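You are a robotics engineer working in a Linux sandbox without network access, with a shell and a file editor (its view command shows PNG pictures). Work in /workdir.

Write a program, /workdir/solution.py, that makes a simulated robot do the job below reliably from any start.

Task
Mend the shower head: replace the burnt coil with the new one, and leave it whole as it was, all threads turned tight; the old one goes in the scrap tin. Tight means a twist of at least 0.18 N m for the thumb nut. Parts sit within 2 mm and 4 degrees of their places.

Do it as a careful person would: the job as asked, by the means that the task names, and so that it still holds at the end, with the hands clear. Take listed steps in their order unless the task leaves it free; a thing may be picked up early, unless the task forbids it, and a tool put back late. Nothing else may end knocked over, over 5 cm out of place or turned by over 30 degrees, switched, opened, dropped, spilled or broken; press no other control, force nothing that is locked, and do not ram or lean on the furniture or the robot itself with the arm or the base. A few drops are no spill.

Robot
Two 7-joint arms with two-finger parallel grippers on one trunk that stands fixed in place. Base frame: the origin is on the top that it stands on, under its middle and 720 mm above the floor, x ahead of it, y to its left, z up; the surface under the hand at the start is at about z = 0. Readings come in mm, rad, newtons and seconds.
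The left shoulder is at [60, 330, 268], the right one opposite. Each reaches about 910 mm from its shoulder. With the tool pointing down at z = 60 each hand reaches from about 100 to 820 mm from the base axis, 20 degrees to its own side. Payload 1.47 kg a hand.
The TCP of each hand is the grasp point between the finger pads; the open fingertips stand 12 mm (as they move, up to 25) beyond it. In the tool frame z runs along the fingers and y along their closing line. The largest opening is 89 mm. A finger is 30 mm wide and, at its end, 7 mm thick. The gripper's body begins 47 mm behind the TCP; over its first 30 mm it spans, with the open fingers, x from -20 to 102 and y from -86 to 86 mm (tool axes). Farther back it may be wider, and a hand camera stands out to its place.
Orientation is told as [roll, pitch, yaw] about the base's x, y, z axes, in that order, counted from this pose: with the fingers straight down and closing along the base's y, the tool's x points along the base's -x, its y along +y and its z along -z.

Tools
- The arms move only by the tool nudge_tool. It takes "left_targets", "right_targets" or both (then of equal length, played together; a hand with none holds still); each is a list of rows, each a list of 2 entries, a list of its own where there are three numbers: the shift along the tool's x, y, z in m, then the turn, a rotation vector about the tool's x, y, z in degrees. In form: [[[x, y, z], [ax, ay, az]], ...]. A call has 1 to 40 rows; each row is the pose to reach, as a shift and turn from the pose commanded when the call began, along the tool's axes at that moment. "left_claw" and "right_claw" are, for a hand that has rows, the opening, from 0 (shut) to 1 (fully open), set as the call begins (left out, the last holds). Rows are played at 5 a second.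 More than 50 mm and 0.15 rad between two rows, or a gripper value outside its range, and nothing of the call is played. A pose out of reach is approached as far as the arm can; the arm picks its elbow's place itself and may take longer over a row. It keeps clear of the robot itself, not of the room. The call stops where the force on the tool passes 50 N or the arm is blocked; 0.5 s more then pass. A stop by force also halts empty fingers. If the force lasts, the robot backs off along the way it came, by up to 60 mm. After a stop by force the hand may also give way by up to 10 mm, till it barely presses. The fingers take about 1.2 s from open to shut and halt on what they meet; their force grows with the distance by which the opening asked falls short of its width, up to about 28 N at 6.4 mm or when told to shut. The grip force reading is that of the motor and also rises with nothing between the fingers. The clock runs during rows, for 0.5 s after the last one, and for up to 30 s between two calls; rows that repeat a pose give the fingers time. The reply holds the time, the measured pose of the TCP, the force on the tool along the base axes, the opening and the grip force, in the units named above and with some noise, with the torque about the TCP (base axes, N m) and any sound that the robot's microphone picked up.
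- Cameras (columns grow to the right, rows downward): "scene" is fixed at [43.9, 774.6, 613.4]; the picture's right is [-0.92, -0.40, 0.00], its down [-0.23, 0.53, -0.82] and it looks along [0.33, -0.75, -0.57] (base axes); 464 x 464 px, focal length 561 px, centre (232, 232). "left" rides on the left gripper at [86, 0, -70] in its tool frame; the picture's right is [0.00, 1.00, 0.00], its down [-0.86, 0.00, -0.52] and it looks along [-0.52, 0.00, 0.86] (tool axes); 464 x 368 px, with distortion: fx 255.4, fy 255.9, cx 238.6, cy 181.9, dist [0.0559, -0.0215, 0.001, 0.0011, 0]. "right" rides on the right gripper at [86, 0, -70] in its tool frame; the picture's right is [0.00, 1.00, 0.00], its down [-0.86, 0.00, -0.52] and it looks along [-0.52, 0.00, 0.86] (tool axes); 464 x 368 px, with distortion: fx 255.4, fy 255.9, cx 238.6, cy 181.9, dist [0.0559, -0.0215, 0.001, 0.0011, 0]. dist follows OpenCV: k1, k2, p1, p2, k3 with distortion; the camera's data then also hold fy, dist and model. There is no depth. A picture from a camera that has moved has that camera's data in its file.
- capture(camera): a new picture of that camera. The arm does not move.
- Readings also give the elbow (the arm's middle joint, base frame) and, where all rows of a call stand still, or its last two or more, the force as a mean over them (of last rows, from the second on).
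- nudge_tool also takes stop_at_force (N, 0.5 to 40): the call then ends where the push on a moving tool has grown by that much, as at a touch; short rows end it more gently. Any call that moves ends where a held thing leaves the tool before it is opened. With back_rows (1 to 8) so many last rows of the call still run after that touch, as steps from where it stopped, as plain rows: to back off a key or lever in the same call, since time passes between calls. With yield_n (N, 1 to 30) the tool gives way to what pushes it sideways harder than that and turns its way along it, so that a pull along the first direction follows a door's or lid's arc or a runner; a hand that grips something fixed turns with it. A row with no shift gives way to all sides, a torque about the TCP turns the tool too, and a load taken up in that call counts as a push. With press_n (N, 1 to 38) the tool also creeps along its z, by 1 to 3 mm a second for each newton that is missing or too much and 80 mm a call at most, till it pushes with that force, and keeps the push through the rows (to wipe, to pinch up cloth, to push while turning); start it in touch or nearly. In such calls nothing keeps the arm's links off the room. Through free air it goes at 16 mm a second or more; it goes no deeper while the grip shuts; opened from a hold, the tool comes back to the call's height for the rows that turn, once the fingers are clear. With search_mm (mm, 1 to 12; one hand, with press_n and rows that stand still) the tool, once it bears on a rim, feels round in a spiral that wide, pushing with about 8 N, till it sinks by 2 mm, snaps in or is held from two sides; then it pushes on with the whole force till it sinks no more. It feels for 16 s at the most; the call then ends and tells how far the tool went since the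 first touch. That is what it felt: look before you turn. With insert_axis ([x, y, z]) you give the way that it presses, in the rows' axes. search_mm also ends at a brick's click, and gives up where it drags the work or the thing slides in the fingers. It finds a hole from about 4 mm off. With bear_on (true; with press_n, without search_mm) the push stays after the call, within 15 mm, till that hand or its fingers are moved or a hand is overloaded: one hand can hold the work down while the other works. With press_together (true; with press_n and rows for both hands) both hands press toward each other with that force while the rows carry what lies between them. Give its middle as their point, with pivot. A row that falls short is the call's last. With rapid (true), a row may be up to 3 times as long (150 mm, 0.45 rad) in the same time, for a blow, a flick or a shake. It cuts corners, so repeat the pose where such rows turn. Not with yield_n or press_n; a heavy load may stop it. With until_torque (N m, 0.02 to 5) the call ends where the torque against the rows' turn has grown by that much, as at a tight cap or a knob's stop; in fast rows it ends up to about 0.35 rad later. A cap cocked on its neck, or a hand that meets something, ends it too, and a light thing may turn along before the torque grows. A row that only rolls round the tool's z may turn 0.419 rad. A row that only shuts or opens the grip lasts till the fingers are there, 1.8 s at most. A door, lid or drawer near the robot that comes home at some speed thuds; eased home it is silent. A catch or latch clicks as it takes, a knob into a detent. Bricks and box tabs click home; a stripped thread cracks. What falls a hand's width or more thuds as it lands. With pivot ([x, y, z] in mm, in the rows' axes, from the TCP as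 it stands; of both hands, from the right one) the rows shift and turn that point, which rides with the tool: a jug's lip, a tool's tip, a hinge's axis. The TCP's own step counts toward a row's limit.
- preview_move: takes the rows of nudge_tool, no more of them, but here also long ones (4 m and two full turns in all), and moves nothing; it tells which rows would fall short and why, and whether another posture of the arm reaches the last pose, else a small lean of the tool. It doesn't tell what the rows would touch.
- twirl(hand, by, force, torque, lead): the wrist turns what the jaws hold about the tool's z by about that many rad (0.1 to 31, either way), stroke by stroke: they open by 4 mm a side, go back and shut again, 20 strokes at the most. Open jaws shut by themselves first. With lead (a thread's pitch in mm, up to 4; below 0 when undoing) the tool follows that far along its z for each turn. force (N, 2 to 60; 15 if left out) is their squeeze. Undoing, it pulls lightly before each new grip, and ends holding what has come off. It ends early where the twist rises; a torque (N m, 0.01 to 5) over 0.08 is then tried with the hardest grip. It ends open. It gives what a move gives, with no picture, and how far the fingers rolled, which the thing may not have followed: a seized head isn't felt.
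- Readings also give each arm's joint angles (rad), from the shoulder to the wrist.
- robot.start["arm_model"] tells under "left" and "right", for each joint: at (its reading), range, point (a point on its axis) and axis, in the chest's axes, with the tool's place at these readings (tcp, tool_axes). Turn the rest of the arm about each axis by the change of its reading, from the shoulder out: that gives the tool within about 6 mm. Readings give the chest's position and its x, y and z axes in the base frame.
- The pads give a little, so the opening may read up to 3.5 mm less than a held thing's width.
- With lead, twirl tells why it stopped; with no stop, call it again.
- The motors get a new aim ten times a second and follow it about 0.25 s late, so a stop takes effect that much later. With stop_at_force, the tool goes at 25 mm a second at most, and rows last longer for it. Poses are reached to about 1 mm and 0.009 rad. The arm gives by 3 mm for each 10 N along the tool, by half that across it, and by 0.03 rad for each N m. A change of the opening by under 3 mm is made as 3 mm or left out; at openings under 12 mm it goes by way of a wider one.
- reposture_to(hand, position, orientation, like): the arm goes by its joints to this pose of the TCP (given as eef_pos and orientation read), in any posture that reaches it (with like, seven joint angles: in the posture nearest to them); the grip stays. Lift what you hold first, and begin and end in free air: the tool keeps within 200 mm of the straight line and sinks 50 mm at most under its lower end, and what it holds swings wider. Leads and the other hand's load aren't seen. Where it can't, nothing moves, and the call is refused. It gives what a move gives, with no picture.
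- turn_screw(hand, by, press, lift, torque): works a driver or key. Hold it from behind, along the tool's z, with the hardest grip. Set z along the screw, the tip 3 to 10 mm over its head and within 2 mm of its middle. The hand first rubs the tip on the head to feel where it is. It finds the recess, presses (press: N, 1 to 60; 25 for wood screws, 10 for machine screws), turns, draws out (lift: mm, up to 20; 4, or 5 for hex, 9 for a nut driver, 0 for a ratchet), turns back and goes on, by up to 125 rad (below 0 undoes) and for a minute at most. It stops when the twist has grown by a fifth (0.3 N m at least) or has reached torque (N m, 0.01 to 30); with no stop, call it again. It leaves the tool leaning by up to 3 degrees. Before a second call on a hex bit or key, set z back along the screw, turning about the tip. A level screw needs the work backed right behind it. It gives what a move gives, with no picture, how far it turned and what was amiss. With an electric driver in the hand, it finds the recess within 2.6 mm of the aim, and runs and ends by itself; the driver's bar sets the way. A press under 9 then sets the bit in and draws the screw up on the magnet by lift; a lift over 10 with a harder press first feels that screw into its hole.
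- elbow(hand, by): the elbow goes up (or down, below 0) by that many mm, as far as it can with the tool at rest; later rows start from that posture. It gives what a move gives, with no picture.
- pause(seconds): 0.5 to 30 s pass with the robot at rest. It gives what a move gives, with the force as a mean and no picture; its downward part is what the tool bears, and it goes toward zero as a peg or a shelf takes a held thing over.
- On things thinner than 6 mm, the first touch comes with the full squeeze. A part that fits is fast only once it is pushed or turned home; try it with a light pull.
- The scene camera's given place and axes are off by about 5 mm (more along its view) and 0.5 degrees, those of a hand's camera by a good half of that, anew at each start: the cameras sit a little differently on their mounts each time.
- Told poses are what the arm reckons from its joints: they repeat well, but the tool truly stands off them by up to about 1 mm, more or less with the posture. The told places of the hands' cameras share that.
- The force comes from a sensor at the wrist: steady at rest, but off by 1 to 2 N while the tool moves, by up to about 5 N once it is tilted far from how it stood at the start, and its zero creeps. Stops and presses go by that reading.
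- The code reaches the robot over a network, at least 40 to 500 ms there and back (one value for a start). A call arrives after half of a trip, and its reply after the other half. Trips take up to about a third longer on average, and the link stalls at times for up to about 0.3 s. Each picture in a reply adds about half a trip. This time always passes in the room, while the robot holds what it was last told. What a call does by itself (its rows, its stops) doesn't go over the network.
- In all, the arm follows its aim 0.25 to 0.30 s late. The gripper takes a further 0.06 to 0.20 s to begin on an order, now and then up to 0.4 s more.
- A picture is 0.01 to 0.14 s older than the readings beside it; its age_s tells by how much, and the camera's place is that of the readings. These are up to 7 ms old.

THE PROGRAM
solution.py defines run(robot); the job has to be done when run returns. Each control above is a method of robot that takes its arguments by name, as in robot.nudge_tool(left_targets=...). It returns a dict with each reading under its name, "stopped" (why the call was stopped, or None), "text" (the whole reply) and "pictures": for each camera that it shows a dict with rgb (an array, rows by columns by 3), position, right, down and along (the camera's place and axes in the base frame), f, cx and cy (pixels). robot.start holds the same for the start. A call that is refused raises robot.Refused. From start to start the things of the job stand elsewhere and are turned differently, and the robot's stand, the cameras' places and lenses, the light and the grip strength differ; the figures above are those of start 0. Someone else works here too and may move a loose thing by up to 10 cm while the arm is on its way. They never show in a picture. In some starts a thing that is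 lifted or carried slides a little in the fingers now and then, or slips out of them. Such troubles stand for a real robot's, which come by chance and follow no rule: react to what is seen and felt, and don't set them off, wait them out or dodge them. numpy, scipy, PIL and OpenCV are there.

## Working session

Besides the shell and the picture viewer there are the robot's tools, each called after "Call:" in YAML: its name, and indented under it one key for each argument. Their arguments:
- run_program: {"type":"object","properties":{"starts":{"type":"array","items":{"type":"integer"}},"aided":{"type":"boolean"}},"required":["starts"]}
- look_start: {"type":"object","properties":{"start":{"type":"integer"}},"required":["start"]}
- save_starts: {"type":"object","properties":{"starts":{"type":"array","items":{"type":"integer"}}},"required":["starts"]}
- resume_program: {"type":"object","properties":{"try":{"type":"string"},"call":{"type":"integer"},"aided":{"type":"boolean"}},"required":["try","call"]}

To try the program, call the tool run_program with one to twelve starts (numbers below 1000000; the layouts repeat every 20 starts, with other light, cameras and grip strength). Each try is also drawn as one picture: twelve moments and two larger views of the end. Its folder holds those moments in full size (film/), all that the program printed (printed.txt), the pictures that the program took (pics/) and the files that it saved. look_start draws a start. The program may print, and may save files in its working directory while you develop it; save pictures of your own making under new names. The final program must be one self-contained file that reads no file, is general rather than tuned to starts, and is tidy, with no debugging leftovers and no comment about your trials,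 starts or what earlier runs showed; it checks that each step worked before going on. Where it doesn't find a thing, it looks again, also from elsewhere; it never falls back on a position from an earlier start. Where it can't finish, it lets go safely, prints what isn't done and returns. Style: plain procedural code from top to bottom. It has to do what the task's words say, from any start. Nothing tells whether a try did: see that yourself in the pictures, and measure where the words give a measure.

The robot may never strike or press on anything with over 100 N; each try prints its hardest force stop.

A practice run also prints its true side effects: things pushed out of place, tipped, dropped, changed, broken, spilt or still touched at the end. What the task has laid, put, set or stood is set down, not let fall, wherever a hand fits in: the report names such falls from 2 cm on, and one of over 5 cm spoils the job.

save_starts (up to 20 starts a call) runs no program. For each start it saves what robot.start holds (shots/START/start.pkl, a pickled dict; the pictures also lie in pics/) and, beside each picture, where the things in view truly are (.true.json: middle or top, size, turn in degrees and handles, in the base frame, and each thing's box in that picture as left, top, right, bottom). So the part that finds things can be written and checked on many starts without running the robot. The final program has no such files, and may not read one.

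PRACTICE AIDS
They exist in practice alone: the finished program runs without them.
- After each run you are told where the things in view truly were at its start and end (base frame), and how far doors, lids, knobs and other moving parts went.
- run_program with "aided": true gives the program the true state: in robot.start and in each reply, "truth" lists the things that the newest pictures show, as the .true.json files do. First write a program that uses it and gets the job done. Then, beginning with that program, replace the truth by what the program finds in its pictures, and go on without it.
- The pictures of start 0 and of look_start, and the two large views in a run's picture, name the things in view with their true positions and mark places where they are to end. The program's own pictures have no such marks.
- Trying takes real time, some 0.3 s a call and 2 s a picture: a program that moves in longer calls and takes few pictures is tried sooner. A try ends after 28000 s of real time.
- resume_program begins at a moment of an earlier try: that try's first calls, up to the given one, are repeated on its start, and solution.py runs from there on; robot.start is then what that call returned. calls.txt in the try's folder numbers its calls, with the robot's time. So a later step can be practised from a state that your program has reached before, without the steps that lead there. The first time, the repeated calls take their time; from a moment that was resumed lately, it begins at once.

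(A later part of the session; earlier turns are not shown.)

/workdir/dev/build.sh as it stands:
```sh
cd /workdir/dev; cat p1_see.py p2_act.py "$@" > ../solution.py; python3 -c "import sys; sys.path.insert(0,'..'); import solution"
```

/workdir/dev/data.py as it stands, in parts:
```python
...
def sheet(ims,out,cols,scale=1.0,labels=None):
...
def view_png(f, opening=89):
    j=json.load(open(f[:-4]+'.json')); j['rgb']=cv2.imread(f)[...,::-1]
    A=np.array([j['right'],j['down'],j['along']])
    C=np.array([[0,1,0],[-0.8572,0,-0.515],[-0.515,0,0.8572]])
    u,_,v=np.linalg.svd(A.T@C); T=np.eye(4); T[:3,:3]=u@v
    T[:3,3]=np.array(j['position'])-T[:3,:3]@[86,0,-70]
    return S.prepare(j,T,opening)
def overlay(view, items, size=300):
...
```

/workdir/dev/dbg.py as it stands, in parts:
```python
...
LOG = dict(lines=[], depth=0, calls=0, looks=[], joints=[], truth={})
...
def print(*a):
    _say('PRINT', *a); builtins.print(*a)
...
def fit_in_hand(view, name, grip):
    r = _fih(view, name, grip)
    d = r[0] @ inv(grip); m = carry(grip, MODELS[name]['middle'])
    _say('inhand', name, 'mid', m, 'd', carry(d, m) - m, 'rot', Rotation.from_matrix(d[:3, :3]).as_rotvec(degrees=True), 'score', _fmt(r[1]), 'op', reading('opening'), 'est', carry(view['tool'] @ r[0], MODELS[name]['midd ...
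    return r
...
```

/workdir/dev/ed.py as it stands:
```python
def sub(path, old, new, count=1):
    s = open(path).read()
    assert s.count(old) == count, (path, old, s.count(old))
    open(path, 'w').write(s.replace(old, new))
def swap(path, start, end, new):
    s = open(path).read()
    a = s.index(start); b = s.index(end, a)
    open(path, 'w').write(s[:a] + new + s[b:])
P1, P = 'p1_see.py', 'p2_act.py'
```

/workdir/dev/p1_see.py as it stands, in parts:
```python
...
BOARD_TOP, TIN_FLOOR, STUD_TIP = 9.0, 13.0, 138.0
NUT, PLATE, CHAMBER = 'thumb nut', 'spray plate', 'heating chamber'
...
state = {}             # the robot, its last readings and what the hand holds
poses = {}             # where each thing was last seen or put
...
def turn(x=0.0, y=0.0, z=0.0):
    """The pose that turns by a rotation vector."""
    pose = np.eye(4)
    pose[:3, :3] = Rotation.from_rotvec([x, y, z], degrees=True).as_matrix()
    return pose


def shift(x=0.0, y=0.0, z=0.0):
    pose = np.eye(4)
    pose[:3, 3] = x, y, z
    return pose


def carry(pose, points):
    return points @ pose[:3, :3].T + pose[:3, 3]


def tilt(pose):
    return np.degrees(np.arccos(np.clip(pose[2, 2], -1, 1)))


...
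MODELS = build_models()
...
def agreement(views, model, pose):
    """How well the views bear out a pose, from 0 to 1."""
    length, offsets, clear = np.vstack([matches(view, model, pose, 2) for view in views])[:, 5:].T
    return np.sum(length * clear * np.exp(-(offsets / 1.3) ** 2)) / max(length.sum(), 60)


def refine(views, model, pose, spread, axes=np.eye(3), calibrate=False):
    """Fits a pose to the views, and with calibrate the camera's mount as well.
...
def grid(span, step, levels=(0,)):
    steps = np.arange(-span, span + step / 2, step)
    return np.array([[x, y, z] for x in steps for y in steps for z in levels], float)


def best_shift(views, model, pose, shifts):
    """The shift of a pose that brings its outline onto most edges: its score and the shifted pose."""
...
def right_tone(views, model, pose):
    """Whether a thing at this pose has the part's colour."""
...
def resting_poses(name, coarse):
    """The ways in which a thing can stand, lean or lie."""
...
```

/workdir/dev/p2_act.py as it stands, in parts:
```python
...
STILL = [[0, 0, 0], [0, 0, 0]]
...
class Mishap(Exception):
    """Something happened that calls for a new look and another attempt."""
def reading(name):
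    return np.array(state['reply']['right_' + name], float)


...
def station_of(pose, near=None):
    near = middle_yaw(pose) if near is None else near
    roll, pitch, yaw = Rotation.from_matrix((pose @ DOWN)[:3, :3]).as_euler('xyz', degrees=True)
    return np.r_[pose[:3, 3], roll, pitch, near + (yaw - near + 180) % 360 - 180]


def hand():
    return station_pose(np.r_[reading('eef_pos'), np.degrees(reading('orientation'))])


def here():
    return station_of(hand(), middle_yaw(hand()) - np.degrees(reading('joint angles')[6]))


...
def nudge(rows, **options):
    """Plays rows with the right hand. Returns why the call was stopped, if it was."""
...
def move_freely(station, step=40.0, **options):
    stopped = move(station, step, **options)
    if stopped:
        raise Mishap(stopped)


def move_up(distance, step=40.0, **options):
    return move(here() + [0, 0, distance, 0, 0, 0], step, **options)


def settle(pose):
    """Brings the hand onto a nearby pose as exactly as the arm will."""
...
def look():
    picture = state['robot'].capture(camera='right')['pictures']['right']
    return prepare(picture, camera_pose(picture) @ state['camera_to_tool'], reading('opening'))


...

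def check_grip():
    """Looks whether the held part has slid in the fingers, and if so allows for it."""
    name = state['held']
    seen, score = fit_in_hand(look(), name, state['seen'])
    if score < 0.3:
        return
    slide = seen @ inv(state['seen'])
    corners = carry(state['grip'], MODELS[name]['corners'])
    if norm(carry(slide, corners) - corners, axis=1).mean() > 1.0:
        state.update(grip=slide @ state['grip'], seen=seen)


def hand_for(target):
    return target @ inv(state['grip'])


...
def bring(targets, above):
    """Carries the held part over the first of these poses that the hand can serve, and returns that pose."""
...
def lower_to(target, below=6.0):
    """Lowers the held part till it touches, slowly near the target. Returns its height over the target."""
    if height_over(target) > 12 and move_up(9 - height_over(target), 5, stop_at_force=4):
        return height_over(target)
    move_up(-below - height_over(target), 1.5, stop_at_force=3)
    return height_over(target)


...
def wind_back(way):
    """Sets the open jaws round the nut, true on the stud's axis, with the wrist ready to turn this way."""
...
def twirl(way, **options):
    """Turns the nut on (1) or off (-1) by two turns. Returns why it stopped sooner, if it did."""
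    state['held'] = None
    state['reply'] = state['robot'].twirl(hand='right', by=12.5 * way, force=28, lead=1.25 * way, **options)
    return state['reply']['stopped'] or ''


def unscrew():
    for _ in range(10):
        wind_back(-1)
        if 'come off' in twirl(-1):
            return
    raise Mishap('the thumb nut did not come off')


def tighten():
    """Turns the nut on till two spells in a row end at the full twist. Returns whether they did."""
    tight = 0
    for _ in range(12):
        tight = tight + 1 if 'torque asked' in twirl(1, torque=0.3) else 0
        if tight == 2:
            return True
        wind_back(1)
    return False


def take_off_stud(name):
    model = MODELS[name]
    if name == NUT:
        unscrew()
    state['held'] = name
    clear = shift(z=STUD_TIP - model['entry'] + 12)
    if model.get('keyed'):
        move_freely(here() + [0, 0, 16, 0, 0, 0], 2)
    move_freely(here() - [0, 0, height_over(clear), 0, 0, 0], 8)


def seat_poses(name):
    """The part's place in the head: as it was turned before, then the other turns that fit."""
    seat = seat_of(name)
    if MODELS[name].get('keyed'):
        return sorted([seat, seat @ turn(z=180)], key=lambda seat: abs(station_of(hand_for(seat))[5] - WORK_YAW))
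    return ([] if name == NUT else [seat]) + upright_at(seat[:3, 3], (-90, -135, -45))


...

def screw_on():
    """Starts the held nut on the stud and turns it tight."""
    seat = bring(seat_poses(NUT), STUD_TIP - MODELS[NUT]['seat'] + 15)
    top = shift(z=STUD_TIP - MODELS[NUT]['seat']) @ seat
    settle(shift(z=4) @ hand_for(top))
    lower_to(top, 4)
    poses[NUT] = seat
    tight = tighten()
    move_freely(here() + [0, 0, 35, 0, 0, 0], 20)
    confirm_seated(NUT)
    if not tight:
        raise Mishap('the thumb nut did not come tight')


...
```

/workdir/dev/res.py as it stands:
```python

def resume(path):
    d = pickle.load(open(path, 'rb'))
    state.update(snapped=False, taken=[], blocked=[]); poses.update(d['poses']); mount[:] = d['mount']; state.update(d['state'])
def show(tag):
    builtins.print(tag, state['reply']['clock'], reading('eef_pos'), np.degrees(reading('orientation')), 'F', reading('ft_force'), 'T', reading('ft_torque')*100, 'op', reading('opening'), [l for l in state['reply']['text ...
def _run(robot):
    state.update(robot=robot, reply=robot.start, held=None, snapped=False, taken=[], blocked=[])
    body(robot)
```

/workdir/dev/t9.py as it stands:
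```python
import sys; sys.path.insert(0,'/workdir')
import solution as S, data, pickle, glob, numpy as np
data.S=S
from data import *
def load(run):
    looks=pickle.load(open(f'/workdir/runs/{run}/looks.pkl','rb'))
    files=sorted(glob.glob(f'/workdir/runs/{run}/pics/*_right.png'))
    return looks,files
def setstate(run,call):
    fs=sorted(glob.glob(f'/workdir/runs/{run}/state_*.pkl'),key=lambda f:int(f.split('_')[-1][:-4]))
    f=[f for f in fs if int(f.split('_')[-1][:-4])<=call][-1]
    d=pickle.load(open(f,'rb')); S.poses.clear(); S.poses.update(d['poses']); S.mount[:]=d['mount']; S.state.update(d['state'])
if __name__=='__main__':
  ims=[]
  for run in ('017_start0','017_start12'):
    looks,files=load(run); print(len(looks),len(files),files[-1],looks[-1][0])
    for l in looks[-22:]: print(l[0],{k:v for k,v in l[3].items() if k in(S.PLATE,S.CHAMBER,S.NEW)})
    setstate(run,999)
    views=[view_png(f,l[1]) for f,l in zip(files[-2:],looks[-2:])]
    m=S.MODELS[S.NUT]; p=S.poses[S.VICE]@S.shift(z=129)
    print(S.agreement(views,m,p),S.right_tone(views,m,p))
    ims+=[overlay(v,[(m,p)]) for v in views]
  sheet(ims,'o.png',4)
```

```bash
cd /workdir/dev && cat > t16.py <<'EOF'
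import re,glob,numpy as np
np.set_printoptions(precision=1,suppress=True,linewidth=170)
num=lambda s: np.array([float(x) for x in re.findall(r'-?\d+\.?\d*',s)])
n={}
for f in sorted(glob.glob('/workdir/runs/02[12489]_*/log.txt')):
    L=open(f).read().split('\n')
    for i,l in enumerate(L):
        m=re.search(r'inhand (.*?) mid (\[.*?\]) d (\[.*?\]) rot (\[.*?\]) score (\S+) op (\S+) est (\[.*?\]) \((\[.*?\]), (\S+), (\d+)\)',l)
        if not m or 'follow' in L[i-1]: continue
        n[m[1]]=n.get(m[1],0)+1
        d,rot,est,tr=num(m[3]),num(m[4]),num(m[7]),num(m[8])
        if np.linalg.norm(d)>0.9 or np.abs(rot).max()>3: print(f[14:26],l[:3],m[1][:9].ljust(9),'d',d,'rot',rot,m[5],'err',est-tr,'tilt',m[10])
print(n)
EOF
python3 t16.py
```

```text
021_start1/l 185 thumb nut d [0.2 0.  2.3] rot [ 0.  -0.  -0.1] 0.67 err [ 1.  -1.8 -1.2] tilt 1
021_start1/l 210 spray pla d [-0.1  0.1  2.7] rot [-0.1 -0.2  0.3] 0.51 err [-0.5 -0.4 -0.2] tilt 0
021_start10/ 120 thumb nut d [-0.3  0.   4.4] rot [-0.   0.7  0. ] 0.69 err [-0.4 -0.6  0. ] tilt 0
021_start10/ 145 spray pla d [-0.   0.1  2.2] rot [-0.1 -0.   0.1] 0.57 err [-1.  -1.  -0.6] tilt 0
021_start10/ 188 burnt coi d [-0.6  0.1  0.7] rot [-0.1 -0.2  4.6] 0.64 err [-1.4 -1.3 -1.1] tilt 0
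021_start11/ 227 thumb nut d [-1.1 -0.   0.6] rot [0.  0.3 0. ] 0.74 err [ 0.4 -0.7 -0.2] tilt 1
021_start13/  60 thumb nut d [ 0.7 -0.   1.6] rot [-0. -0.  0.] 0.71 err [ 0.  -0.3 -0.2] tilt 1
021_start14/  63 thumb nut d [-0.4  0.   4.2] rot [ 0.  -0.4 -0. ] 0.69 err [0.8 0.7 0.2] tilt 0
021_start14/ 139 burnt coi d [-1.  -0.   1.1] rot [-0.1 -1.8  1.3] 0.53 err [-3.2  1.1 -2. ] tilt 0
021_start14/ 185 new coil  d [-0.6 -0.   0.8] rot [-0.2 -0.2  2.1] 0.56 err [-0.5  0.2 -1. ] tilt 1
021_start14/ 206 new coil  d [ 0.2 -0.  -0.1] rot [ 0.1  0.3 -4.1] 0.64 err [0.4 1.3 0.7] tilt 0
021_start16/  63 thumb nut d [-1.1  0.1  0.2] rot [ 0.  -0.6  0. ] 0.61 err [ 0.4 -1.1 -1.1] tilt 0
021_start16/ 135 burnt coi d [-0.7 -0.   0.6] rot [ 0.  -0.2  0.1] 0.59 err [-1.4 -0.2 -0.8] tilt 0
021_start16/ 234 spray pla d [ 0.  -0.1  1.8] rot [ 0.2  0.1 -0.4] 0.51 err [ 1.   0.3 -0.1] tilt 0
021_start16/ 271 thumb nut d [ 0.2  0.  -0.7] rot [ 0.   5.3 -0.1] 0.62 err [ 0.4 -2.  -1.5] tilt 0
021_start2/l 127 thumb nut d [-2.2 -0.  -0.1] rot [-0.  -0.5 -0. ] 0.69 err [-0.8 -2.  -0.9] tilt 0
021_start2/l 311 thumb nut d [-1.   0.   0.9] rot [-0. -1. -0.] 0.73 err [ 0.  -2.1 -0.8] tilt 1
021_start3/l  62 thumb nut d [-0.6  0.1 -0.9] rot [ 0.  -1.3 -0.1] 0.66 err [ 0.4 -1.5 -2.2] tilt 1
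021_start3/l 135 burnt coi d [-1.3 -0.   1. ] rot [-0.1 -0.8  0.9] 0.56 err [-2.1  0.2 -0.3] tilt 0
021_start3/l 157 new coil  d [ 0.7  0.1 -0.7] rot [ 0.1  0.4 -0. ] 0.56 err [-1.4  0.4 -0.1] tilt 0
021_start5/l  62 thumb nut d [-1.1 -0.  -0.9] rot [ 0.  -0.2 -0. ] 0.69 err [ 0.2 -1.3 -0.2] tilt 1
021_start5/l 135 burnt coi d [-0.3  0.   0.1] rot [-0.1 -0.5  4. ] 0.59 err [-1.2 -0.1 -0.7] tilt 0
021_start8/l 243 new coil  d [ 0.2 -0.  -0.1] rot [ 0.1  0.3 -4.1] 0.65 err [-1.2 -0.3  1.1] tilt 0
021_start9/l 252 thumb nut d [-1.1  0.   1.2] rot [ 0.  -0.5 -0. ] 0.61 err [ 0.4 -1.7 -1.7] tilt 0
022_start26/  66 thumb nut d [ 1.6  0.  -0.3] rot [ 0.   0.3 -0.1] 0.72 err [ 0.3 -2.  -0.7] tilt 1
022_start27/ 269 thumb nut d [ 0.7  0.  -1. ] rot [-0.   5.3  0.1] 0.70 err [-0.2 -0.6 -0.8] tilt 0
022_start32/  71 thumb nut d [-1.1  0.   0.4] rot [-0.  -0.4  0. ] 0.66 err [ 0.2 -1.7 -1.2] tilt 1
022_start32/ 141 burnt coi d [-0.8 -0.   0.9] rot [-0.  -0.3 -0.2] 0.55 err [-0.6  0.5 -0.7] tilt 0
022_start32/ 285 thumb nut d [-1.3  0.1  1.3] rot [ 0.  -1.3 -0.1] 0.67 err [ 0.8 -1.7 -1.4] tilt 0
022_start35/ 147 burnt coi d [-0.8  0.   0.6] rot [ 0.  -0.7  0.9] 0.57 err [-1.   0.9 -1.2] tilt 0
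022_start35/ 272 thumb nut d [-0.9  0.   1.1] rot [ 0.  0. -0.] 0.68 err [ 0.5 -1.5 -2.2] tilt 0
022_start37/  67 thumb nut d [-1.3 -0.  -0.2] rot [ 0.  -0.9 -0. ] 0.65 err [ 0.1 -2.9 -2.4] tilt 1
022_start38/  62 thumb nut d [-1.6 -0.  -0.4] rot [-0.  -0.6  0.1] 0.71 err [ 0.  -1.3 -1.4] tilt 0
022_start39/ 284 thumb nut d [-0.9 -0.   1.1] rot [ 0.   0.5 -0. ] 0.61 err [-0.4 -2.4 -2.4] tilt 0
022_start42/ 220 burnt coi d [-0.5 -0.1 13.2] rot [ 0.1 -0.6 -2.8] 0.60 err [-0.6 -0.4 -0.4] tilt 0
022_start50/ 135 thumb nut d [ 0.   0.  -2.9] rot [ 0.  -0.8 -0. ] 0.65 err [ 0.3 -0.6 -0.2] tilt 0
022_start51/ 147 new coil  d [-0.6  0.   0.7] rot [ 0.1 -0.4 -1. ] 0.60 err [-0.6 -0.3 -0.2] tilt 0
022_start51/ 173 new coil  d [-1.  -0.   0.8] rot [-0.1 -1.  -0.9] 0.58 err [-0.9  0.1 -0.4] tilt 1
022_start51/ 178 new coil  d [-2.4 -0.1  5. ] rot [ 0.  -2.1  0.1] 0.48 err [-0.6 -2.8 -1.6] tilt 0
022_start51/ 288 new coil  d [-1.   0.   0.5] rot [ 0.  -0.7  0.7] 0.62 err [-0.1 -0.6  0.2] tilt 0
022_start51/ 293 new coil  d [-0.4 -0.1  1.7] rot [-0.1 -1.2  0.2] 0.49 err [-0.2 -0.9  0. ] tilt 1
024_start60/  67 thumb nut d [-2.3  0.  -0.8] rot [ 0.  -0.4 -0. ] 0.62 err [ 0.5 -1.7 -2. ] tilt 1
024_start68/  97 thumb nut d [ 0.6  0.  -1.1] rot [ 0.   5.2 -0. ] 0.69 err [-0.2 -0.9  0.2] tilt 1
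024_start68/ 199 new coil  d [-0.7 -0.   0.6] rot [ 0.  -0.7  0.5] 0.59 err [ 0.3 -0.6  0.3] tilt 0
024_start69/ 187 new coil  d [-0.6  0.   0.8] rot [0.1 0.  0.5] 0.65 err [ 1.3 -0.3  0.2] tilt 0
024_start73/  67 thumb nut d [-1.3 -0.   0.1] rot [ 0.  -0.4 -0. ] 0.69 err [-0.9 -2.  -0.9] tilt 0
024_start76/  73 thumb nut d [-1.5 -0.  -1. ] rot [ 0.  -0.5 -0. ] 0.64 err [-0.3 -1.5 -0.8] tilt 0
024_start78/  66 thumb nut d [-1.2  0.  -0.9] rot [-0. -1. -0.] 0.71 err [ 0.2 -1.3 -1. ] tilt 0
028_start102 136 spray pla d [-0.1  0.   2.9] rot [ 0.  -0.3  0.2] 0.56 err [ 0.4 -0.4  0.2] tilt 0
028_start102 212 new coil  d [-0.3  0.   5. ] rot [ 0.  -0.1  0.8] 0.58 err [ 0.4 -0.4 -0.2] tilt 0
028_start102 313 thumb nut d [ 0.5  0.  -0.9] rot [ 0.   4.9 -0.1] 0.60 err [-0.1 -0.2 -0.5] tilt 0
028_start110 198 burnt coi d [-0.8 -0.2  0.6] rot [ 0.  -0.5  0.3] 0.61 err [-0.9 -0.5  0.1] tilt 0
028_start110 334 thumb nut d [-0.9 -0.   1.1] rot [ 0.  -0.2 -0.1] 0.68 err [ 0.4 -1.3 -1.1] tilt 0
028_start81/ 135 burnt coi d [-1.  -0.2 10.4] rot [ 0.3 -0.3  1.1] 0.61 err [-0.7 -0.8  0.7] tilt 0
028_start82/ 123 thumb nut d [-0.1  0.  -0.9] rot [ 0.   0.6 -0. ] 0.71 err [ 0.1 -1.1 -1.1] tilt 1
028_start83/ 137 burnt coi d [-0.4 -0.   1.8] rot [ 0.2 -0.3 -0.7] 0.62 err [-0.9 -0.6 -0.7] tilt 0
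028_start83/ 256 thumb nut d [-0.4 -0.  -2.2] rot [ 0.   0.2 -0.1] 0.64 err [ 0.5 -2.  -1.7] tilt 0
028_start84/  88 thumb nut d [-2.6 -0.  -0.3] rot [ 0.  -1.2 -0. ] 0.63 err [ 0.6 -0.8 -1. ] tilt 1
028_start84/ 298 thumb nut d [-0.8 -0.1  1. ] rot [ 0.   0.2 -0.1] 0.64 err [ 0.6 -1.6 -1.5] tilt 0
028_start85/  66 thumb nut d [-1.   0.   0.8] rot [ 0.   0.1 -0.1] 0.66 err [-0.4 -1.2 -2. ] tilt 1
028_start85/ 145 burnt coi d [-0.5 -0.1  2.8] rot [ 0.  -0.4  0.7] 0.58 err [-0.9 -0.1 -0.8] tilt 0
028_start86/  67 thumb nut d [-1.1  0.  -1.8] rot [ 0.  -1.5 -0. ] 0.67 err [-0.2 -1.9 -1.8] tilt 1
028_start86/ 207 burnt coi d [-0.8 -0.1  0.5] rot [-0.1 -0.7 -0.5] 0.62 err [-0.4  0.  -0.4] tilt 0
028_start87/ 132 burnt coi d [-0.7 -0.   0.6] rot [ 0.  -0.1 -0.8] 0.61 err [-1.   0.4  0. ] tilt 0
028_start90/ 154 thumb nut d [-0.3  0.  -1.3] rot [-0.  0.  0.] 0.67 err [ 0.2 -0.6 -1. ] tilt 0
028_start90/ 252 new coil  d [-0.8 -0.1  4. ] rot [ 0.  -0.5  0.9] 0.61 err [ 1.6 -0.7 -0.7] tilt 0
028_start93/  64 thumb nut d [ 0.6 -0.  -0.7] rot [-0.   0.1  0. ] 0.74 err [-0.3 -0.2  0.2] tilt 1
028_start99/  64 thumb nut d [ 1.2  0.  -0.8] rot [ 0.   0.7 -0. ] 0.73 err [ 0.3 -2.2 -1.2] tilt 1
028_start99/ 220 new coil  d [0.1 0.  4.6] rot [0.  0.1 0.3] 0.54 err [-0.1 -0.4  0.2] tilt 1
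028_start99/ 318 thumb nut d [-0.7  0.  -1.4] rot [ 0.  -0.5 -0.1] 0.68 err [-0.1 -1.6 -1.3] tilt 0
029_start60/  66 thumb nut d [-1.4  0.1 -0.2] rot [ 0.  -1.2 -0. ] 0.67 err [ 0.2 -1.8 -2.1] tilt 1
029_start60/ 224 new coil  d [-0.2 -0.1  2.8] rot [-0.1 -0.   0.2] 0.62 err [-0.9 -0.6  0. ] tilt 0
029_start60/ 288 spray pla d [0.1 0.  2.4] rot [ 0.   0.2 -0.4] 0.53 err [0.3 0.2 0.2] tilt 0
029_start60/ 319 thumb nut d [-1.   0.   0.9] rot [ 0.  0. -0.] 0.71 err [ 0.  -2.4 -2.8] tilt 0
029_start60/ 519 thumb nut d [ 1.4 -0.  -1. ] rot [-0.   0.5 -0.1] 0.64 err [-0.1  0.8 -1.6] tilt 164
029_start60/ 600 thumb nut d [-1.  0.  1.] rot [ 0.  -1.  -0.1] 0.62 err [ 0.3 -2.  -0.8] tilt 180
029_start72/ 137 burnt coi d [-0.7 -0.1  0.6] rot [-0.1 -0.3 -0.1] 0.60 err [-1.  -0.2 -0.7] tilt 0
029_start73/  74 thumb nut d [-2.1 -0.1  0.2] rot [ 0.  -0.7 -0. ] 0.68 err [-0.2 -2.3 -1.2] tilt 0
{'thumb nut': 108, 'spray plate': 99, 'heating chamber': 104, 'burnt coil': 50, 'new coil': 85}
```

```bash
cd /workdir/runs && grep -h "lower_to <.*138\. *\]" 02[128]_*/log.txt | awk '{print $NF}' | sort -n | tr '\n' ' '; echo; grep -n "> screw_on" -A14 028_start83/log.txt | cut -c1-330; ls 028_start83/state_* | sort -V | tail -3; grep -n "^25[0-9] " 028_start83/calls.txt
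```

```text
-10.00 -9.93 -9.92 -9.57 -9.50 -9.43 -9.40 -9.34 -9.29 -9.18 -9.15 -9.10 -9.09 -8.98 -8.90 -8.90 -8.85 -8.80 -8.80 -8.79 -8.72 -8.70 -8.64 -8.40 -8.27 -7.92 -5.47 -2.64 -2.57 -2.25 -2.23 -2.13 -1.99 -1.93 -1.84 -1.83 -1.77 -1.72 -1.72 -1.67 -1.66 -1.60 -1.55 -1.55 -1.53 -1.52 -1.50 -1.47 -1.46 -1.44 -1.43 -1.40 -1.36 -1.34 -1.30 -1.29 -1.25 -1.11 -1.08 -1.07 -0.97 -0.95 -0.81 -0.80 -0.75 -0.74 -0.73 -0.72 -0.70 -0.65 -0.57 -0.50 -0.49 -0.38 -0.35 0.21 
138:252  488.6  > screw_on
139-252  488.6   > bring [3] 24.00
140-256  491.6    inhand thumb nut mid [-0.7  0.2 21.8] d [-0.4 -0.  -2.2] rot [ 0.   0.2 -0.1] score 0.64 op 29.2 est [ 224.5 -160.   162.3] ([224.0, -158.0, 164.0], 44.0, 0)
141-257  492.7   bring = <[ 224.8 -160.4  129. ] h-0.3 t0.0>
142-260  494.6    . nudge {'stop_at_force': 3} [224.6, -160.7, 163.2] F [2.2, -2.2, -0.4] op 28.9 touch 
143-260  496.4   lower_to <[ 224.8 -160.4  138. ] h-0.3 t0.0> 4 = -1.83
144-261  496.4    . twirl {'by': 12.5, 'torque': 0.3} [226.1, -160.0, 160.1] F [0.2, -0.1, -0.3] op 44.4  ['fingers rolled: 12.497']
145-261  539.3   twirl 1 = 
146-264  546.6    . twirl {'by': 12.5, 'torque': 0.3} [224.6, -160.3, 157.6] F [0.3, -0.1, 0.1] op 44.8  ['fingers rolled: 12.497']
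147-264  591.3   twirl 1 = 
148-271  600.9    . twirl {'by': 12.5, 'torque': 0.3} [224.5, -160.4, 156.9] F [0.2, 0.2, -0.1] op 44.4  ['fingers rolled: 12.497']
149-271  644.6   twirl 1 = 
150-276  652.4    . twirl {'by': 12.5, 'torque': 0.3} [224.7, -160.1, 159.3] F [0.2, 0.2, 0.0] op 44.4 the twist at the wrist rose to the torque asked for ['fingers rolled: 1.885']
151-276  668.8   twirl 1 = the twist at the wrist rose to the torque asked for
152-278  671.5    . twirl {'by': 12.5, 'torque': 0.3} [224.2, -159.9, 159.9] F [0.2, 0.0, -0.4] op 44.4 the twist at the wrist rose to the torque asked for ['fingers rolled: 0.017']
028_start83/state_238.pkl
028_start83/state_251.pkl
028_start83/state_285.pkl
250:250 487.0 s nudge_tool
251:251 487.1 s capture
252:252 488.6 s nudge_tool
253:253 488.7 s preview_move
254:254 489.9 s nudge_tool
255:255 491.6 s nudge_tool
256:256 491.7 s capture
257:257 492.7 s nudge_tool
258:258 493.7 s nudge_tool
259:259 494.6 s nudge_tool
```

```bash
cd /workdir/dev && cat > e3.py <<'EOF'
def body(robot):
    resume('/workdir/runs/028_start83/state_251.pkl')
    seat = bring(seat_poses(NUT), 24)
    look(); builtins.print('truth', LOG['truth'].get(NUT), 'model', carry(hand() @ state['grip'], MODELS[NUT]['middle']), 'hand', hand()[:3, 3])
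    top = shift(z=9) @ seat
    base = hand_for(top)
    def rel(): return (hand() - base)[:3, 3]
    for dx, dy in ((0, -2), (0, -1), (0, 0), (0, 1), (0, 2), (0, -3), (0, -4), (0, -5), (1.5, -2), (2.5, -2), (-1.5, -2), (-2.5, -2)):
        settle(shift(dx, dy, 5) @ base)
        lower_to(top, 4); a, fa = rel(), reading('ft_force')
        nudge([STILL] * 10, press_n=4, yield_n=1); b, fb = rel(), reading('ft_force')
        builtins.print((dx, dy), 'touch', a, fa, 'press', b, fb)
        move_up(6, 3)
EOF
bash build.sh dbg.py res.py e3.py; ls /workdir/runs/028_start83/state_251.pkl
```

```text
/workdir/runs/028_start83/state_251.pkl
```

Call:
resume_program:
  try: "028_start83"
  call: 252
  aided: true

```text
start 83: the program ran to its end; ended at 598 s after 80 calls; force stops 1, the hardest at 50 N; side effects: shower nut is still touched; picture: runs/030_start83/film.png
truly, at the start (base frame, mm): spray plate middle [225.0, -160.0, 103.0], turned -90.0 degrees; new coil middle [227.0, -18.0, 27.0], turned 77.0 degrees; thumb nut middle [225.0, -160.0, 137.0], turned -90.0 degrees; scrap tin top [230.0, 245.0, 13.0], turned -90.0 degrees; shower head leaflet middle [557.0, 117.0, 133.0], turned -91.0 degrees; shower head body middle [249.0, -190.0, 74.0], turned -90.0 degrees; shower repair board middle [285.0, 10.0, 5.0], turned -90.0 degrees; scrap tin middle [230.0, 245.0, 23.0], turned -90.0 degrees
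truly, at the end (base frame, mm): spray plate middle [224.0, -160.0, 103.0], turned -91.0 degrees; thumb nut middle [222.0, -158.0, 149.0], turned 45.0 degrees; burnt coil middle [230.0, 246.0, 31.0], turned -89.0 degrees; scrap tin top [230.0, 245.0, 13.0], turned -90.0 degrees; shower head body middle [249.0, -190.0, 74.0], turned -90.0 degrees; shower repair board middle [285.0, 10.0, 5.0], turned -90.0 degrees; yellow t-shirt middle [285.0, -532.0, 38.0], its own corners (two of the hem, then the upper outer ends) [[287.0, -605.0, 1.0], [277.0, -544.0, 1.0], [371.0, -477.0, 1.0], [205.0, -586.0, 1.0]], the middle of its top edge [287.0, -452.0, 12.0], 18% lying open; scrap tin middle [230.0, 245.0, 23.0], turned -90.0 degrees; shower head leaflet middle [557.0, 117.0, 133.0], turned -91.0 degrees
truth ([225.0, -158.0, 162.0], 44.0, 0) model [ 225.2 -160.1  160.8] hand [ 224.9 -159.5  180. ]
(0, -2) touch [ 0.3 -1.9 -2.6] [0.3 0.2 0.1] press [ 0.4 -1.9 -2.6] [-1.3  2.6  2.9]
(0, -1) touch [ 0.3 -1.6 -3.1] [ 0.1 -0.2  0.2] press [ 0.3 -1.5 -3.2] [ 0.5 -0.6  3.2]
(0, 0) touch [ 0.3 -1.1 -3.3] [ 2.4 -0.9 -2.3] press [ 0.5 -1.2 -3.3] [-1.5  2.   2.5]
(0, 1) touch [ 0.4 -1.4 -3.6] [ 3.1 -2.6 -1.5] press [ 0.5 -1.3 -3.6] [ 1.3 -0.6  3.7]
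(0, 2) touch [ 0.5  2.8 -1.9] [ 0.4 -0.3  0.3] press [ 0.6  3.  -1.9] [ 1.1 -0.3  3.6]
(0, -3) touch [ 0.1 -4.3 -2.3] [ 0.4 -0.4 -0.4] press [ 0.3 -4.  -3.6] [1.7 0.  3.8]
(0, -4) touch [ 0.  -4.3 -3.6] [ 0.7 -0.3  0.3] press [ 0.  -4.4 -3.6] [ 1.4 -0.7  3.5]
(0, -5) touch [ 0.1 -4.5 -3.5] [ 1.4  2.2 -1. ] press [ 0.2 -4.5 -3.5] [-0.5  4.3  1.2]
(1.5, -2) touch [ 1.9 -2.1 -1.8] [0.1 0.1 0.4] press [ 2.  -1.8 -1.7] [ 0.8 -0.2  3.7]
(2.5, -2) touch [ 3.  -2.1 -1.8] [ 0.1 -0.1  0.3] press [ 3.2 -1.9 -1.8] [ 0.6 -0.3  3.8]
(-1.5, -2) touch [-1.3 -2.3 -1.8] [-0.1  0.   0.5] press [-1.  -1.2 -1.9] [ 0.8 -0.1  3.7]
(-2.5, -2) touch [-1.7 -1.9 -2. ] [0.  0.  0.2] press [-1.5 -1.5 -2. ] [ 0.6 -0.1  3.6]
END clock 598.1 calls 80
```

```bash
cd /workdir/dev && sed -n 131,138p ../runs/028_start83/log.txt | cut -c1-200; cat > t17.py <<'EOF'
import re,glob,numpy as np
np.set_printoptions(precision=1,suppress=True,linewidth=170)
num=lambda s: np.array([float(x) for x in re.findall(r'-?\d+\.?\d*',s)])
rows=[]
for f in sorted(glob.glob('/workdir/runs/02[128]_*/log.txt')):
    L=open(f).read().split('\n')
    J={int(r[0]):r[1:] for r in np.loadtxt(f.replace('log','joints'))}
    for i,l in enumerate(L):
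        if '> screw_on' in l and 'inhand' in L[i-1] and 'inhand' in L[i+2]:
            fo=[re.search(r'<(\[.*?\]).*\((\[.*?\])',x) for x in L[i-5:i-1]]
            e=[(num(m[1])-num(m[2]))[1] for m in fo]
            m=re.search(r'mid (\[.*?\]) d (\[.*?\]).*op (\S+) est (\[.*?\]) \((\[.*?\])',L[i+2])
            m0=re.search(r'mid (\[.*?\]) d (\[.*?\]).*op (\S+) est (\[.*?\]) \((\[.*?\])',L[i-1])
            true_x=num(m[1])[0]+num(m[2])[0]-(num(m[4])-num(m[5]))[1]
            rows.append([*e,num(m0[1])[0],num(m0[2])[0],num(m[2])[0],true_x,true_x-num(m0[1])[0],float(m[3])])
R=np.array(rows); print('follow y errors x4, grip x, d0, d1, true x, true-grip, op'); print(R[np.argsort(R[:,8])][::2]); print(R.mean(0),R.std(0))
EOF
python3 t17.py
```

```text
238  473.5 > handle thumb nut screw_on
238  473.5  > grasp thumb nut
241  476.3   follow thumb nut <[342.5 -72.2   9. ] h0.3 t0.0> agr 0.73 d [-0.  -0.1 -0. ] ([343.0, -71.0, 17.0], 42.0, 0)
243  479.0   follow thumb nut <[342.6 -72.2   9. ] h0.3 t0.0> agr 0.68 d [ 0.1 -0.  -0. ] ([343.0, -71.0, 17.0], 42.0, 0)
245  481.7   follow thumb nut <[342.7 -72.2   9. ] h0.3 t0.0> agr 0.54 d [ 0. -0. -0.] ([343.0, -71.0, 17.0], 42.0, 0)
251  487.0   follow thumb nut <[343.7 -72.3   9. ] h0.3 t0.0> agr 0.47 d [ 1.1 -0.1 -0. ] ([343.0, -71.0, 17.0], 42.0, 0)
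251  487.0   inhand thumb nut mid [-0.4  0.2 21.5] d [-0.2 -0.   0.3] rot [ 0.   2.8 -0. ] score 0.65 op 29.2 est [343.7 -72.6  16.4] ([343.0, -71.0, 17.0], 42.0, 0)
252  488.6  > screw_on
follow y errors x4, grip x, d0, d1, true x, true-grip, op
[[ 0.   0.   0.2  0.6 -0.1 -2.3 -0.3 -1.8 -1.7 30. ]
 [ 0.1  0.2  0.  -0.1  0.1 -0.6 -0.6 -0.2 -0.3 29.3]
 [ 1.1  1.2  1.3  0.  -0.3 -0.6 -0.2 -0.4 -0.1 29.1]
 [-0.4 -0.3 -0.3  0.3  1.4 -1.1 -0.3  1.4  0.  30.1]
 [ 0.1 -0.1 -0.1 -0.3 -0.4 -0.2 -0.5 -0.3  0.1 29.5]
 [-0.6 -0.6 -0.6 -0.5  0.3 -0.9 -0.2  0.5  0.2 29.3]
 [ 0.3  0.2  0.2 -0.1 -0.  -0.  -0.5  0.3  0.3 29.2]
 [-0.6 -0.5 -0.5 -0.3  0.1 -0.5 -0.7  0.5  0.4 29.1]
 [-0.4 -0.5 -0.5 -0.6 -0.  -0.4 -0.5  0.4  0.4 29.6]
 [-1.6 -1.5 -1.4 -1.6  0.2 -0.3 -0.2  0.8  0.6 29.6]
 [-0.5 -0.6 -0.7 -0.9 -0.  -0.1 -0.8  0.7  0.7 29.7]
 [-0.6 -0.4 -0.3 -0.6  0.   0.3 -0.6  0.7  0.7 29.4]
 [-0.2 -0.2 -0.1 -0.4 -0.5 -0.4 -0.4  0.3  0.8 29.5]
 [-0.7 -0.7 -0.7 -0.8 -0.1 -0.4 -0.6  1.   1.1 29. ]
 [-0.9 -1.1 -1.2 -1.6 -0.3  0.1 -0.5  1.   1.3 30. ]
 [-0.6 -0.9 -0.8 -1.4 -0.1 -0.5 -0.5  1.2  1.3 30. ]
 [-1.1 -1.2 -1.3 -1.8 -0.7  0.6 -1.   1.   1.7 29.9]]
[-0.4 -0.4 -0.4 -0.5 -0.2 -0.4 -0.5  0.3  0.5 29.5] [0.6 0.6 0.6 0.7 0.4 0.6 0.4 0.8 0.7 0.3]
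```

```bash
cd /workdir/runs && cut -c1-260 030_start83/log.txt | grep -v "press_n.*op [0-9.]*  *$" | head -40; grep -c . 030_start83/calls.txt
```

```text
  0  488.6 > bring [3] 24
  4  491.6  inhand thumb nut mid [-0.7  0.2 21.8] d [-0.2 -0.  -2.4] rot [ 0.   0.2 -0.1] score 0.63 op 29.2 est [ 225.6 -160.6  162.7] ([225.0, -159.0, 164.0], 44.0, 0)
  6  493.6 bring = <[ 224.8 -160.4  129. ] h-0.3 t0.0>
 12  497.4  . nudge {'stop_at_force': 3} [224.9, -161.5, 162.3] F [0.3, 0.2, 0.1] op 29.2 touch 
 12  499.5 lower_to <[ 224.8 -160.4  138. ] h-0.3 t0.0> 4 = -2.55
 16  504.2  . nudge {'stop_at_force': 3} [224.9, -161.2, 161.8] F [0.1, -0.2, 0.2] op 29.2 touch 
 16  506.3 lower_to <[ 224.8 -160.4  138. ] h-0.3 t0.0> 4 = -3.05
 23  513.6  . nudge {'stop_at_force': 3} [224.9, -160.7, 161.6] F [2.4, -0.9, -2.3] op 29.2 touch 
 23  515.7 lower_to <[ 224.8 -160.4  138. ] h-0.3 t0.0> 4 = -3.24
 28  521.3  . nudge {'stop_at_force': 3} [225.0, -161.0, 161.3] F [3.1, -2.6, -1.5] op 29.2 touch 
 28  523.1 lower_to <[ 224.8 -160.4  138. ] h-0.3 t0.0> 4 = -3.55
 35  530.5  . nudge {'stop_at_force': 3} [225.1, -156.8, 163.0] F [0.4, -0.3, 0.3] op 29.2 touch 
 35  532.6 lower_to <[ 224.8 -160.4  138. ] h-0.3 t0.0> 4 = -1.85
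 42  540.1  . nudge {'stop_at_force': 3} [224.7, -163.9, 162.6] F [0.4, -0.4, -0.4] op 28.9 stopped in row 6 (right hand): the force on the tool passed its limit at 50 N (the reading 
 42  541.9 lower_to <[ 224.8 -160.4  138. ] h-0.3 t0.0> 4 = -2.25
 49  549.3  . nudge {'stop_at_force': 3} [224.6, -163.9, 161.3] F [0.7, -0.3, 0.3] op 28.9 touch 
 49  551.6 lower_to <[ 224.8 -160.4  138. ] h-0.3 t0.0> 4 = -3.55
 56  558.9  . nudge {'stop_at_force': 3} [224.7, -164.1, 161.4] F [1.4, 2.2, -1.0] op 28.9 touch 
 56  561.0 lower_to <[ 224.8 -160.4  138. ] h-0.3 t0.0> 4 = -3.45
 60  565.8  . nudge {'stop_at_force': 3} [226.5, -161.7, 163.1] F [0.1, 0.1, 0.4] op 28.9 touch 
 60  568.0 lower_to <[ 224.8 -160.4  138. ] h-0.3 t0.0> 4 = -1.75
 67  575.4  . nudge {'stop_at_force': 3} [227.6, -161.7, 163.1] F [0.1, -0.1, 0.3] op 28.9 touch 
 67  577.5 lower_to <[ 224.8 -160.4  138. ] h-0.3 t0.0> 4 = -1.75
 71  582.4  . nudge {'stop_at_force': 3} [223.3, -161.9, 163.1] F [-0.1, 0.0, 0.5] op 28.9 touch 
 71  584.6 lower_to <[ 224.8 -160.4  138. ] h-0.3 t0.0> 4 = -1.75
 78  592.0  . nudge {'stop_at_force': 3} [222.9, -161.5, 162.9] F [0.0, 0.0, 0.2] op 28.9 touch 
 78  594.2 lower_to <[ 224.8 -160.4  138. ] h-0.3 t0.0> 4 = -1.95
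332
```

```bash
cd /workdir/dev && cat > e3.py <<'EOF'
def body(robot):
    resume('/workdir/runs/028_start83/state_251.pkl')
    seat = bring(seat_poses(NUT), 24)
    top = shift(z=9) @ seat
    base = hand_for(top)
    def rel(): return (hand() - base)[:3, 3]
    def truth():
        look(); return LOG['truth'].get(NUT)
    for dx, dy, angle in ((0, 2.5, 150), (0, -2, 60), (0, -2, 150), (0, 0, 150), (0, 1, 150), (2.5, -2, 150), (0, -4.5, 150)):
        move_freely(station_of(shift(dx, dy, 6) @ base, here()[5]))
        settle(shift(dx, dy, 4) @ base); t0 = truth()
        lower_to(top, 4); a, fa = rel(), reading('ft_force')
        s = nudge([[[0, 0, 0], [0, 0, k]] for k in range(0, angle + 1, 8)], press_n=3, yield_n=2); b, fb, tb = rel(), reading('ft_force'), reading('ft_torque') * 100
        s2 = move_up(5, 1, stop_at_force=4); c, fc = rel(), reading('ft_force')
        builtins.print((dx, dy, angle), t0, 'touch', a, fa, 'turn', b, fb, tb, s, 'pull', c, fc, bool(s2), truth(), reading('opening'))
        if s2:
            nudge([[[0, 0, 0], [0, 0, -k]] for k in range(0, angle + 50, 8)], press_n=1, yield_n=1)
            s3 = move_up(6, 1, stop_at_force=4)
            builtins.print('   back', rel(), bool(s3))
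            if s3: return
EOF
bash build.sh dbg.py res.py e3.py
```

```text
(no output)
```

Call:
resume_program:
  try: "028_start83"
  call: 252
  aided: true

```text
start 83: the program ran to its end; ended at 586 s after 59 calls; force stops 0; side effects: shower nut is still touched; picture: runs/031_start83/film.png
truly, at the start (base frame, mm): spray plate middle [225.0, -160.0, 103.0], turned -90.0 degrees; new coil middle [227.0, -18.0, 27.0], turned 77.0 degrees; thumb nut middle [225.0, -160.0, 137.0], turned -90.0 degrees; scrap tin top [230.0, 245.0, 13.0], turned -90.0 degrees; shower head leaflet middle [557.0, 117.0, 133.0], turned -91.0 degrees; shower head body middle [249.0, -190.0, 74.0], turned -90.0 degrees; shower repair board middle [285.0, 10.0, 5.0], turned -90.0 degrees; scrap tin middle [230.0, 245.0, 23.0], turned -90.0 degrees
truly, at the end (base frame, mm): spray plate middle [226.0, -160.0, 103.0], turned -94.0 degrees; thumb nut middle [225.0, -161.0, 145.0], turned 94.0 degrees; burnt coil middle [230.0, 246.0, 31.0], turned -89.0 degrees; scrap tin top [230.0, 245.0, 13.0], turned -90.0 degrees; shower head body middle [249.0, -191.0, 74.0], turned -90.0 degrees; shower repair board middle [285.0, 10.0, 5.0], turned -90.0 degrees; yellow t-shirt middle [285.0, -532.0, 38.0], its own corners (two of the hem, then the upper outer ends) [[287.0, -605.0, 1.0], [277.0, -544.0, 1.0], [371.0, -477.0, 1.0], [205.0, -586.0, 1.0]], the middle of its top edge [287.0, -452.0, 12.0], 18% lying open; scrap tin middle [230.0, 245.0, 23.0], turned -90.0 degrees; shower head leaflet middle [557.0, 117.0, 133.0], turned -91.0 degrees
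(0, 2.5, 150) ([225.0, -157.0, 151.0], 44.0, 1) touch [ 0.9  2.3 -0.7] [0.1 0.2 0.1] turn [ 0.5  2.  -0.7] [ 0.7 -0.5  3.8] [-4.  6.  0.] None pull [0.2 1.5 2.8] [ 0.3  0.2 -0.6] False ([225.0, -158.0, 149.0], -100.0, 0) 28.9
(0, -2, 60) ([225.0, -160.0, 151.0], 44.0, 1) touch [ 0.3 -1.5 -2.6] [ 0.3 -0.2  0.1] turn [ 0.1 -1.3 -2.8] [-0.4 -0.9  2.7] [ 1. 15.  2.] None pull [ 0.1 -1.3 -2.8] [ 0.5  0.3 -0.2] True ([225.0, -160.0, 144.0], -12.0, 0) 28.9
   back [-0.1 -2.1  2.8] False
(0, -2, 150) ([225.0, -161.0, 151.0], 45.0, 0) touch [ 0.2 -1.5 -2.5] [ 1.2  2.2 -1. ] turn [ 0.1 -0.8 -3.1] [ 0.6 -0.2  2.8] [ 1. 11.  2.] None pull [ 0.1 -0.8 -3.1] [0.8 0.3 0. ] True ([225.0, -160.0, 144.0], -99.0, 0) 28.9
   back [ 0.1 -1.8  3.9] False
(0, 0, 150) ([225.0, -159.0, 151.0], 44.0, 0) touch [ 0.5 -2.  -2.9] [ 1.5 -2.8 -2.7] turn [-0.1 -0.3 -3.2] [1.8 0.3 4.3] [-15.  22.  -1.] None pull [-0.1 -0.3 -3.2] [0.5 0.4 0.2] True ([225.0, -160.0, 144.0], -99.0, 0) 28.9
   back [ 0.  -2.3  2.8] False
(0, 1, 150) ([225.0, -157.0, 152.0], 45.0, 1) touch [ 0.5  0.9 -1.3] [0.  0.1 0.4] turn [-1.5  1.5 -3.7] [1.6 0.2 3.1] [-11.  25.   0.] None pull [-1.4  1.5 -3.7] [0.4 0.4 0. ] True ([225.0, -161.0, 144.0], -99.0, 0) 28.9
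   back [ 2.6 -4.3 -3.2] True
END clock 585.6 calls 59
```

```bash
cd /workdir/dev && python3 - <<'EOF'
from ed import *
swap(P, 'def check_grip():', 'def hand_for(target):', '''def check_grip():
    """Looks whether the held part has slid in the fingers, and if so allows for it."""
    name = state['held']
    seen, score = fit_in_hand(look(), name, state['seen'])
    slide, middle = seen @ inv(state['seen']), carry(state['seen'], MODELS[name]['middle'])
    x, _, z = carry(slide, middle) - middle
    if abs(x) < 3 and Rotation.from_matrix(slide[:3, :3]).magnitude() < np.radians(7):
        slide = shift(z=x + z if abs(x + z) > 1 else 0)      # a small change along the line of sight means nothing
    if score > 0.3:
        state.update(grip=slide @ state['grip'], seen=slide @ state['seen'])


''')
swap(P, "    return state['reply']['stopped'] or ''\n", 'def unscrew():', '''    if reading('opening') < 20:
        raise Mishap('the thumb nut is gone from the fingers')
    return state['reply']['stopped'] or ''


''')
swap(P, '    tight = 0\n', 'def take_off_stud(name):', '''    tight = 0
    for _ in range(12):
        wind_back(1)
        tight = tight + 1 if 'torque asked' in twirl(1, torque=0.3) else 0
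        if tight == 2:
            return True
    return False


''')
swap(P, 'def screw_on():', '    poses[NUT] = seat\n', '''def start_thread(top):
    """Sets the held nut on the stud's tip and turns it a little. Returns whether it then holds against a pull."""
    settle(shift(z=4) @ hand_for(top))
    lower_to(top, 4)
    nudge([[[0, 0, 0], [0, 0, angle]] for angle in range(0, 121, 8)], press_n=3, yield_n=2)
    return bool(move_up(5, 1, stop_at_force=4))


def screw_on():
    """Starts the held nut on the stud and turns it tight."""
    tip = STUD_TIP - MODELS[NUT]['seat']
    seat = bring(seat_poses(NUT), tip + 15)
    if not any(start_thread(shift(x, y, tip) @ seat) for x, y in ((0, 0), (0, 2), (0, -2), (2, 0), (-2, 0))):
        raise Mishap('the thumb nut did not take the thread')
''')
EOF
bash build.sh dbg.py; cat > t18.py <<'EOF'
from t9 import *
from builtins import print
import itertools
CASES=(('029_start67',296,S.BURNT),('029_start72',302,S.NEW),('029_start76',216,S.NEW))
def get(run,call,name):
    looks,files=load(run); setstate(run,call); S.poses.pop(name,None); S.state.update(held=None,taken=[],blocked=[])
    idx=[i for i,l in enumerate(looks) if l[0]<=call][-2:]
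    return [view_png(files[i+1],looks[i][1]) for i in idx], looks[idx[-1]][3][name]
if __name__=='__main__':
  ims=[]
  for run,call,name in CASES:
    views,(c,yaw,tl)=get(run,call,name); m=S.MODELS[name]
    ways=[S.shift(*c)@S.turn(z=w)@S.turn(y=tl)@S.turn(z=sp)@S.shift(z=-18) for w in range(0,360,10) for sp in range(0,180,15)]
    ways.sort(key=lambda p:-S.best_shift(views,m,p,S.grid(0,1))[0])
    fits=[S.refine(views,m,p,[1,1,1,4,4,8]) for p in ways[:6]]
    p=max(fits,key=lambda p:S.agreement(views,m,p))
    print(run,c,tl,S.carry(p,m['middle']),S.tilt(p),'agr',S.agreement(views,m,p),'score',S.best_shift(views,m,p,S.grid(0,1))[0],'tone',S.right_tone(views,m,p))
    pickle.dump(p,open(f'true_{run}.pkl','wb'))
    ims+=[overlay(v,[(m,p)],250) for v in views]
    place=S.poses[S.VICE][:3,3] if '76' not in run else np.array([257.5,-54.9,22.5])
    shifts=S.grid(45,2.5,range(59,117,4)) if '76' not in run else S.grid(15,2.5,(0,9))
    t=time.time()
    fits=sorted((S.best_shift(views,m,S.shift(*place[:2])@w,shifts) for w in S.resting_poses(name,False)),key=lambda f:-f[0])
    print(round(time.time()-t),[(round(s,2),S.carry(q,m['middle']).round(),round(S.tilt(q))) for s,q in fits[:8]])
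  sheet(ims,'o.png',6)
EOF
python3 t18.py
```

```text
029_start67 [250.0, -176.0, 83.0] 103 [ 250.44 -176.01   82.99] 101.60946823652306 agr 0.5329067940214207 score 0.6429840731129749 tone True
22 [(np.float64(0.56), array([ 253., -175.,   84.]), 90), (np.float64(0.55), array([ 250., -177.,   76.]), 90), (np.float64(0.54), array([ 253., -177.,   82.]), 20), (np.float64(0.54), array([ 253., -177.,   80.]), 90), (np.float64(0.54), array([ 253., -175.,   83.]), 20), (np.float64(0.54), array([ 248., -177.,   76.]), 90), (np.float64(0.53), array([ 248., -180.,   80.]), 90), (np.float64(0.53), array([ 250., -177.,   76.]), 90)]
029_start72 [241.0, -78.0, 78.0] 96 [241.51 -77.81  79.12] 96.41850467177885 agr 0.4758629725319266 score 0.6060996243372087 tone True
21 [(np.float64(0.54), array([243., -77.,  80.]), 90), (np.float64(0.54), array([243., -77.,  80.]), 90), (np.float64(0.52), array([243., -72.,  79.]), 20), (np.float64(0.52), array([245., -80.,  79.]), 20), (np.float64(0.52), array([230., -67.,  76.]), 90), (np.float64(0.52), array([243., -72.,  83.]), 20), (np.float64(0.52), array([230., -67.,  76.]), 90), (np.float64(0.52), array([248., -80.,  76.]), 90)]
029_start76 [249.0, -55.0, 33.0] 129 [249.27 -54.28  33.92] 129.39658028659608 agr 0.6067141323674602 score 0.760608280825124 tone True
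0 [(np.float64(0.61), array([243., -57.,  24.]), 20), (np.float64(0.6), array([255., -55.,  24.]), 20), (np.float64(0.59), array([245., -62.,  20.]), 20), (np.float64(0.58), array([255., -52.,  26.]), 90), (np.float64(0.58), array([243., -60.,  23.]), 20), (np.float64(0.57), array([258., -52.,  20.]), 20), (np.float64(0.57), array([243., -60.,  23.]), 20), (np.float64(0.57), array([250., -50.,  32.]), 20)]
```

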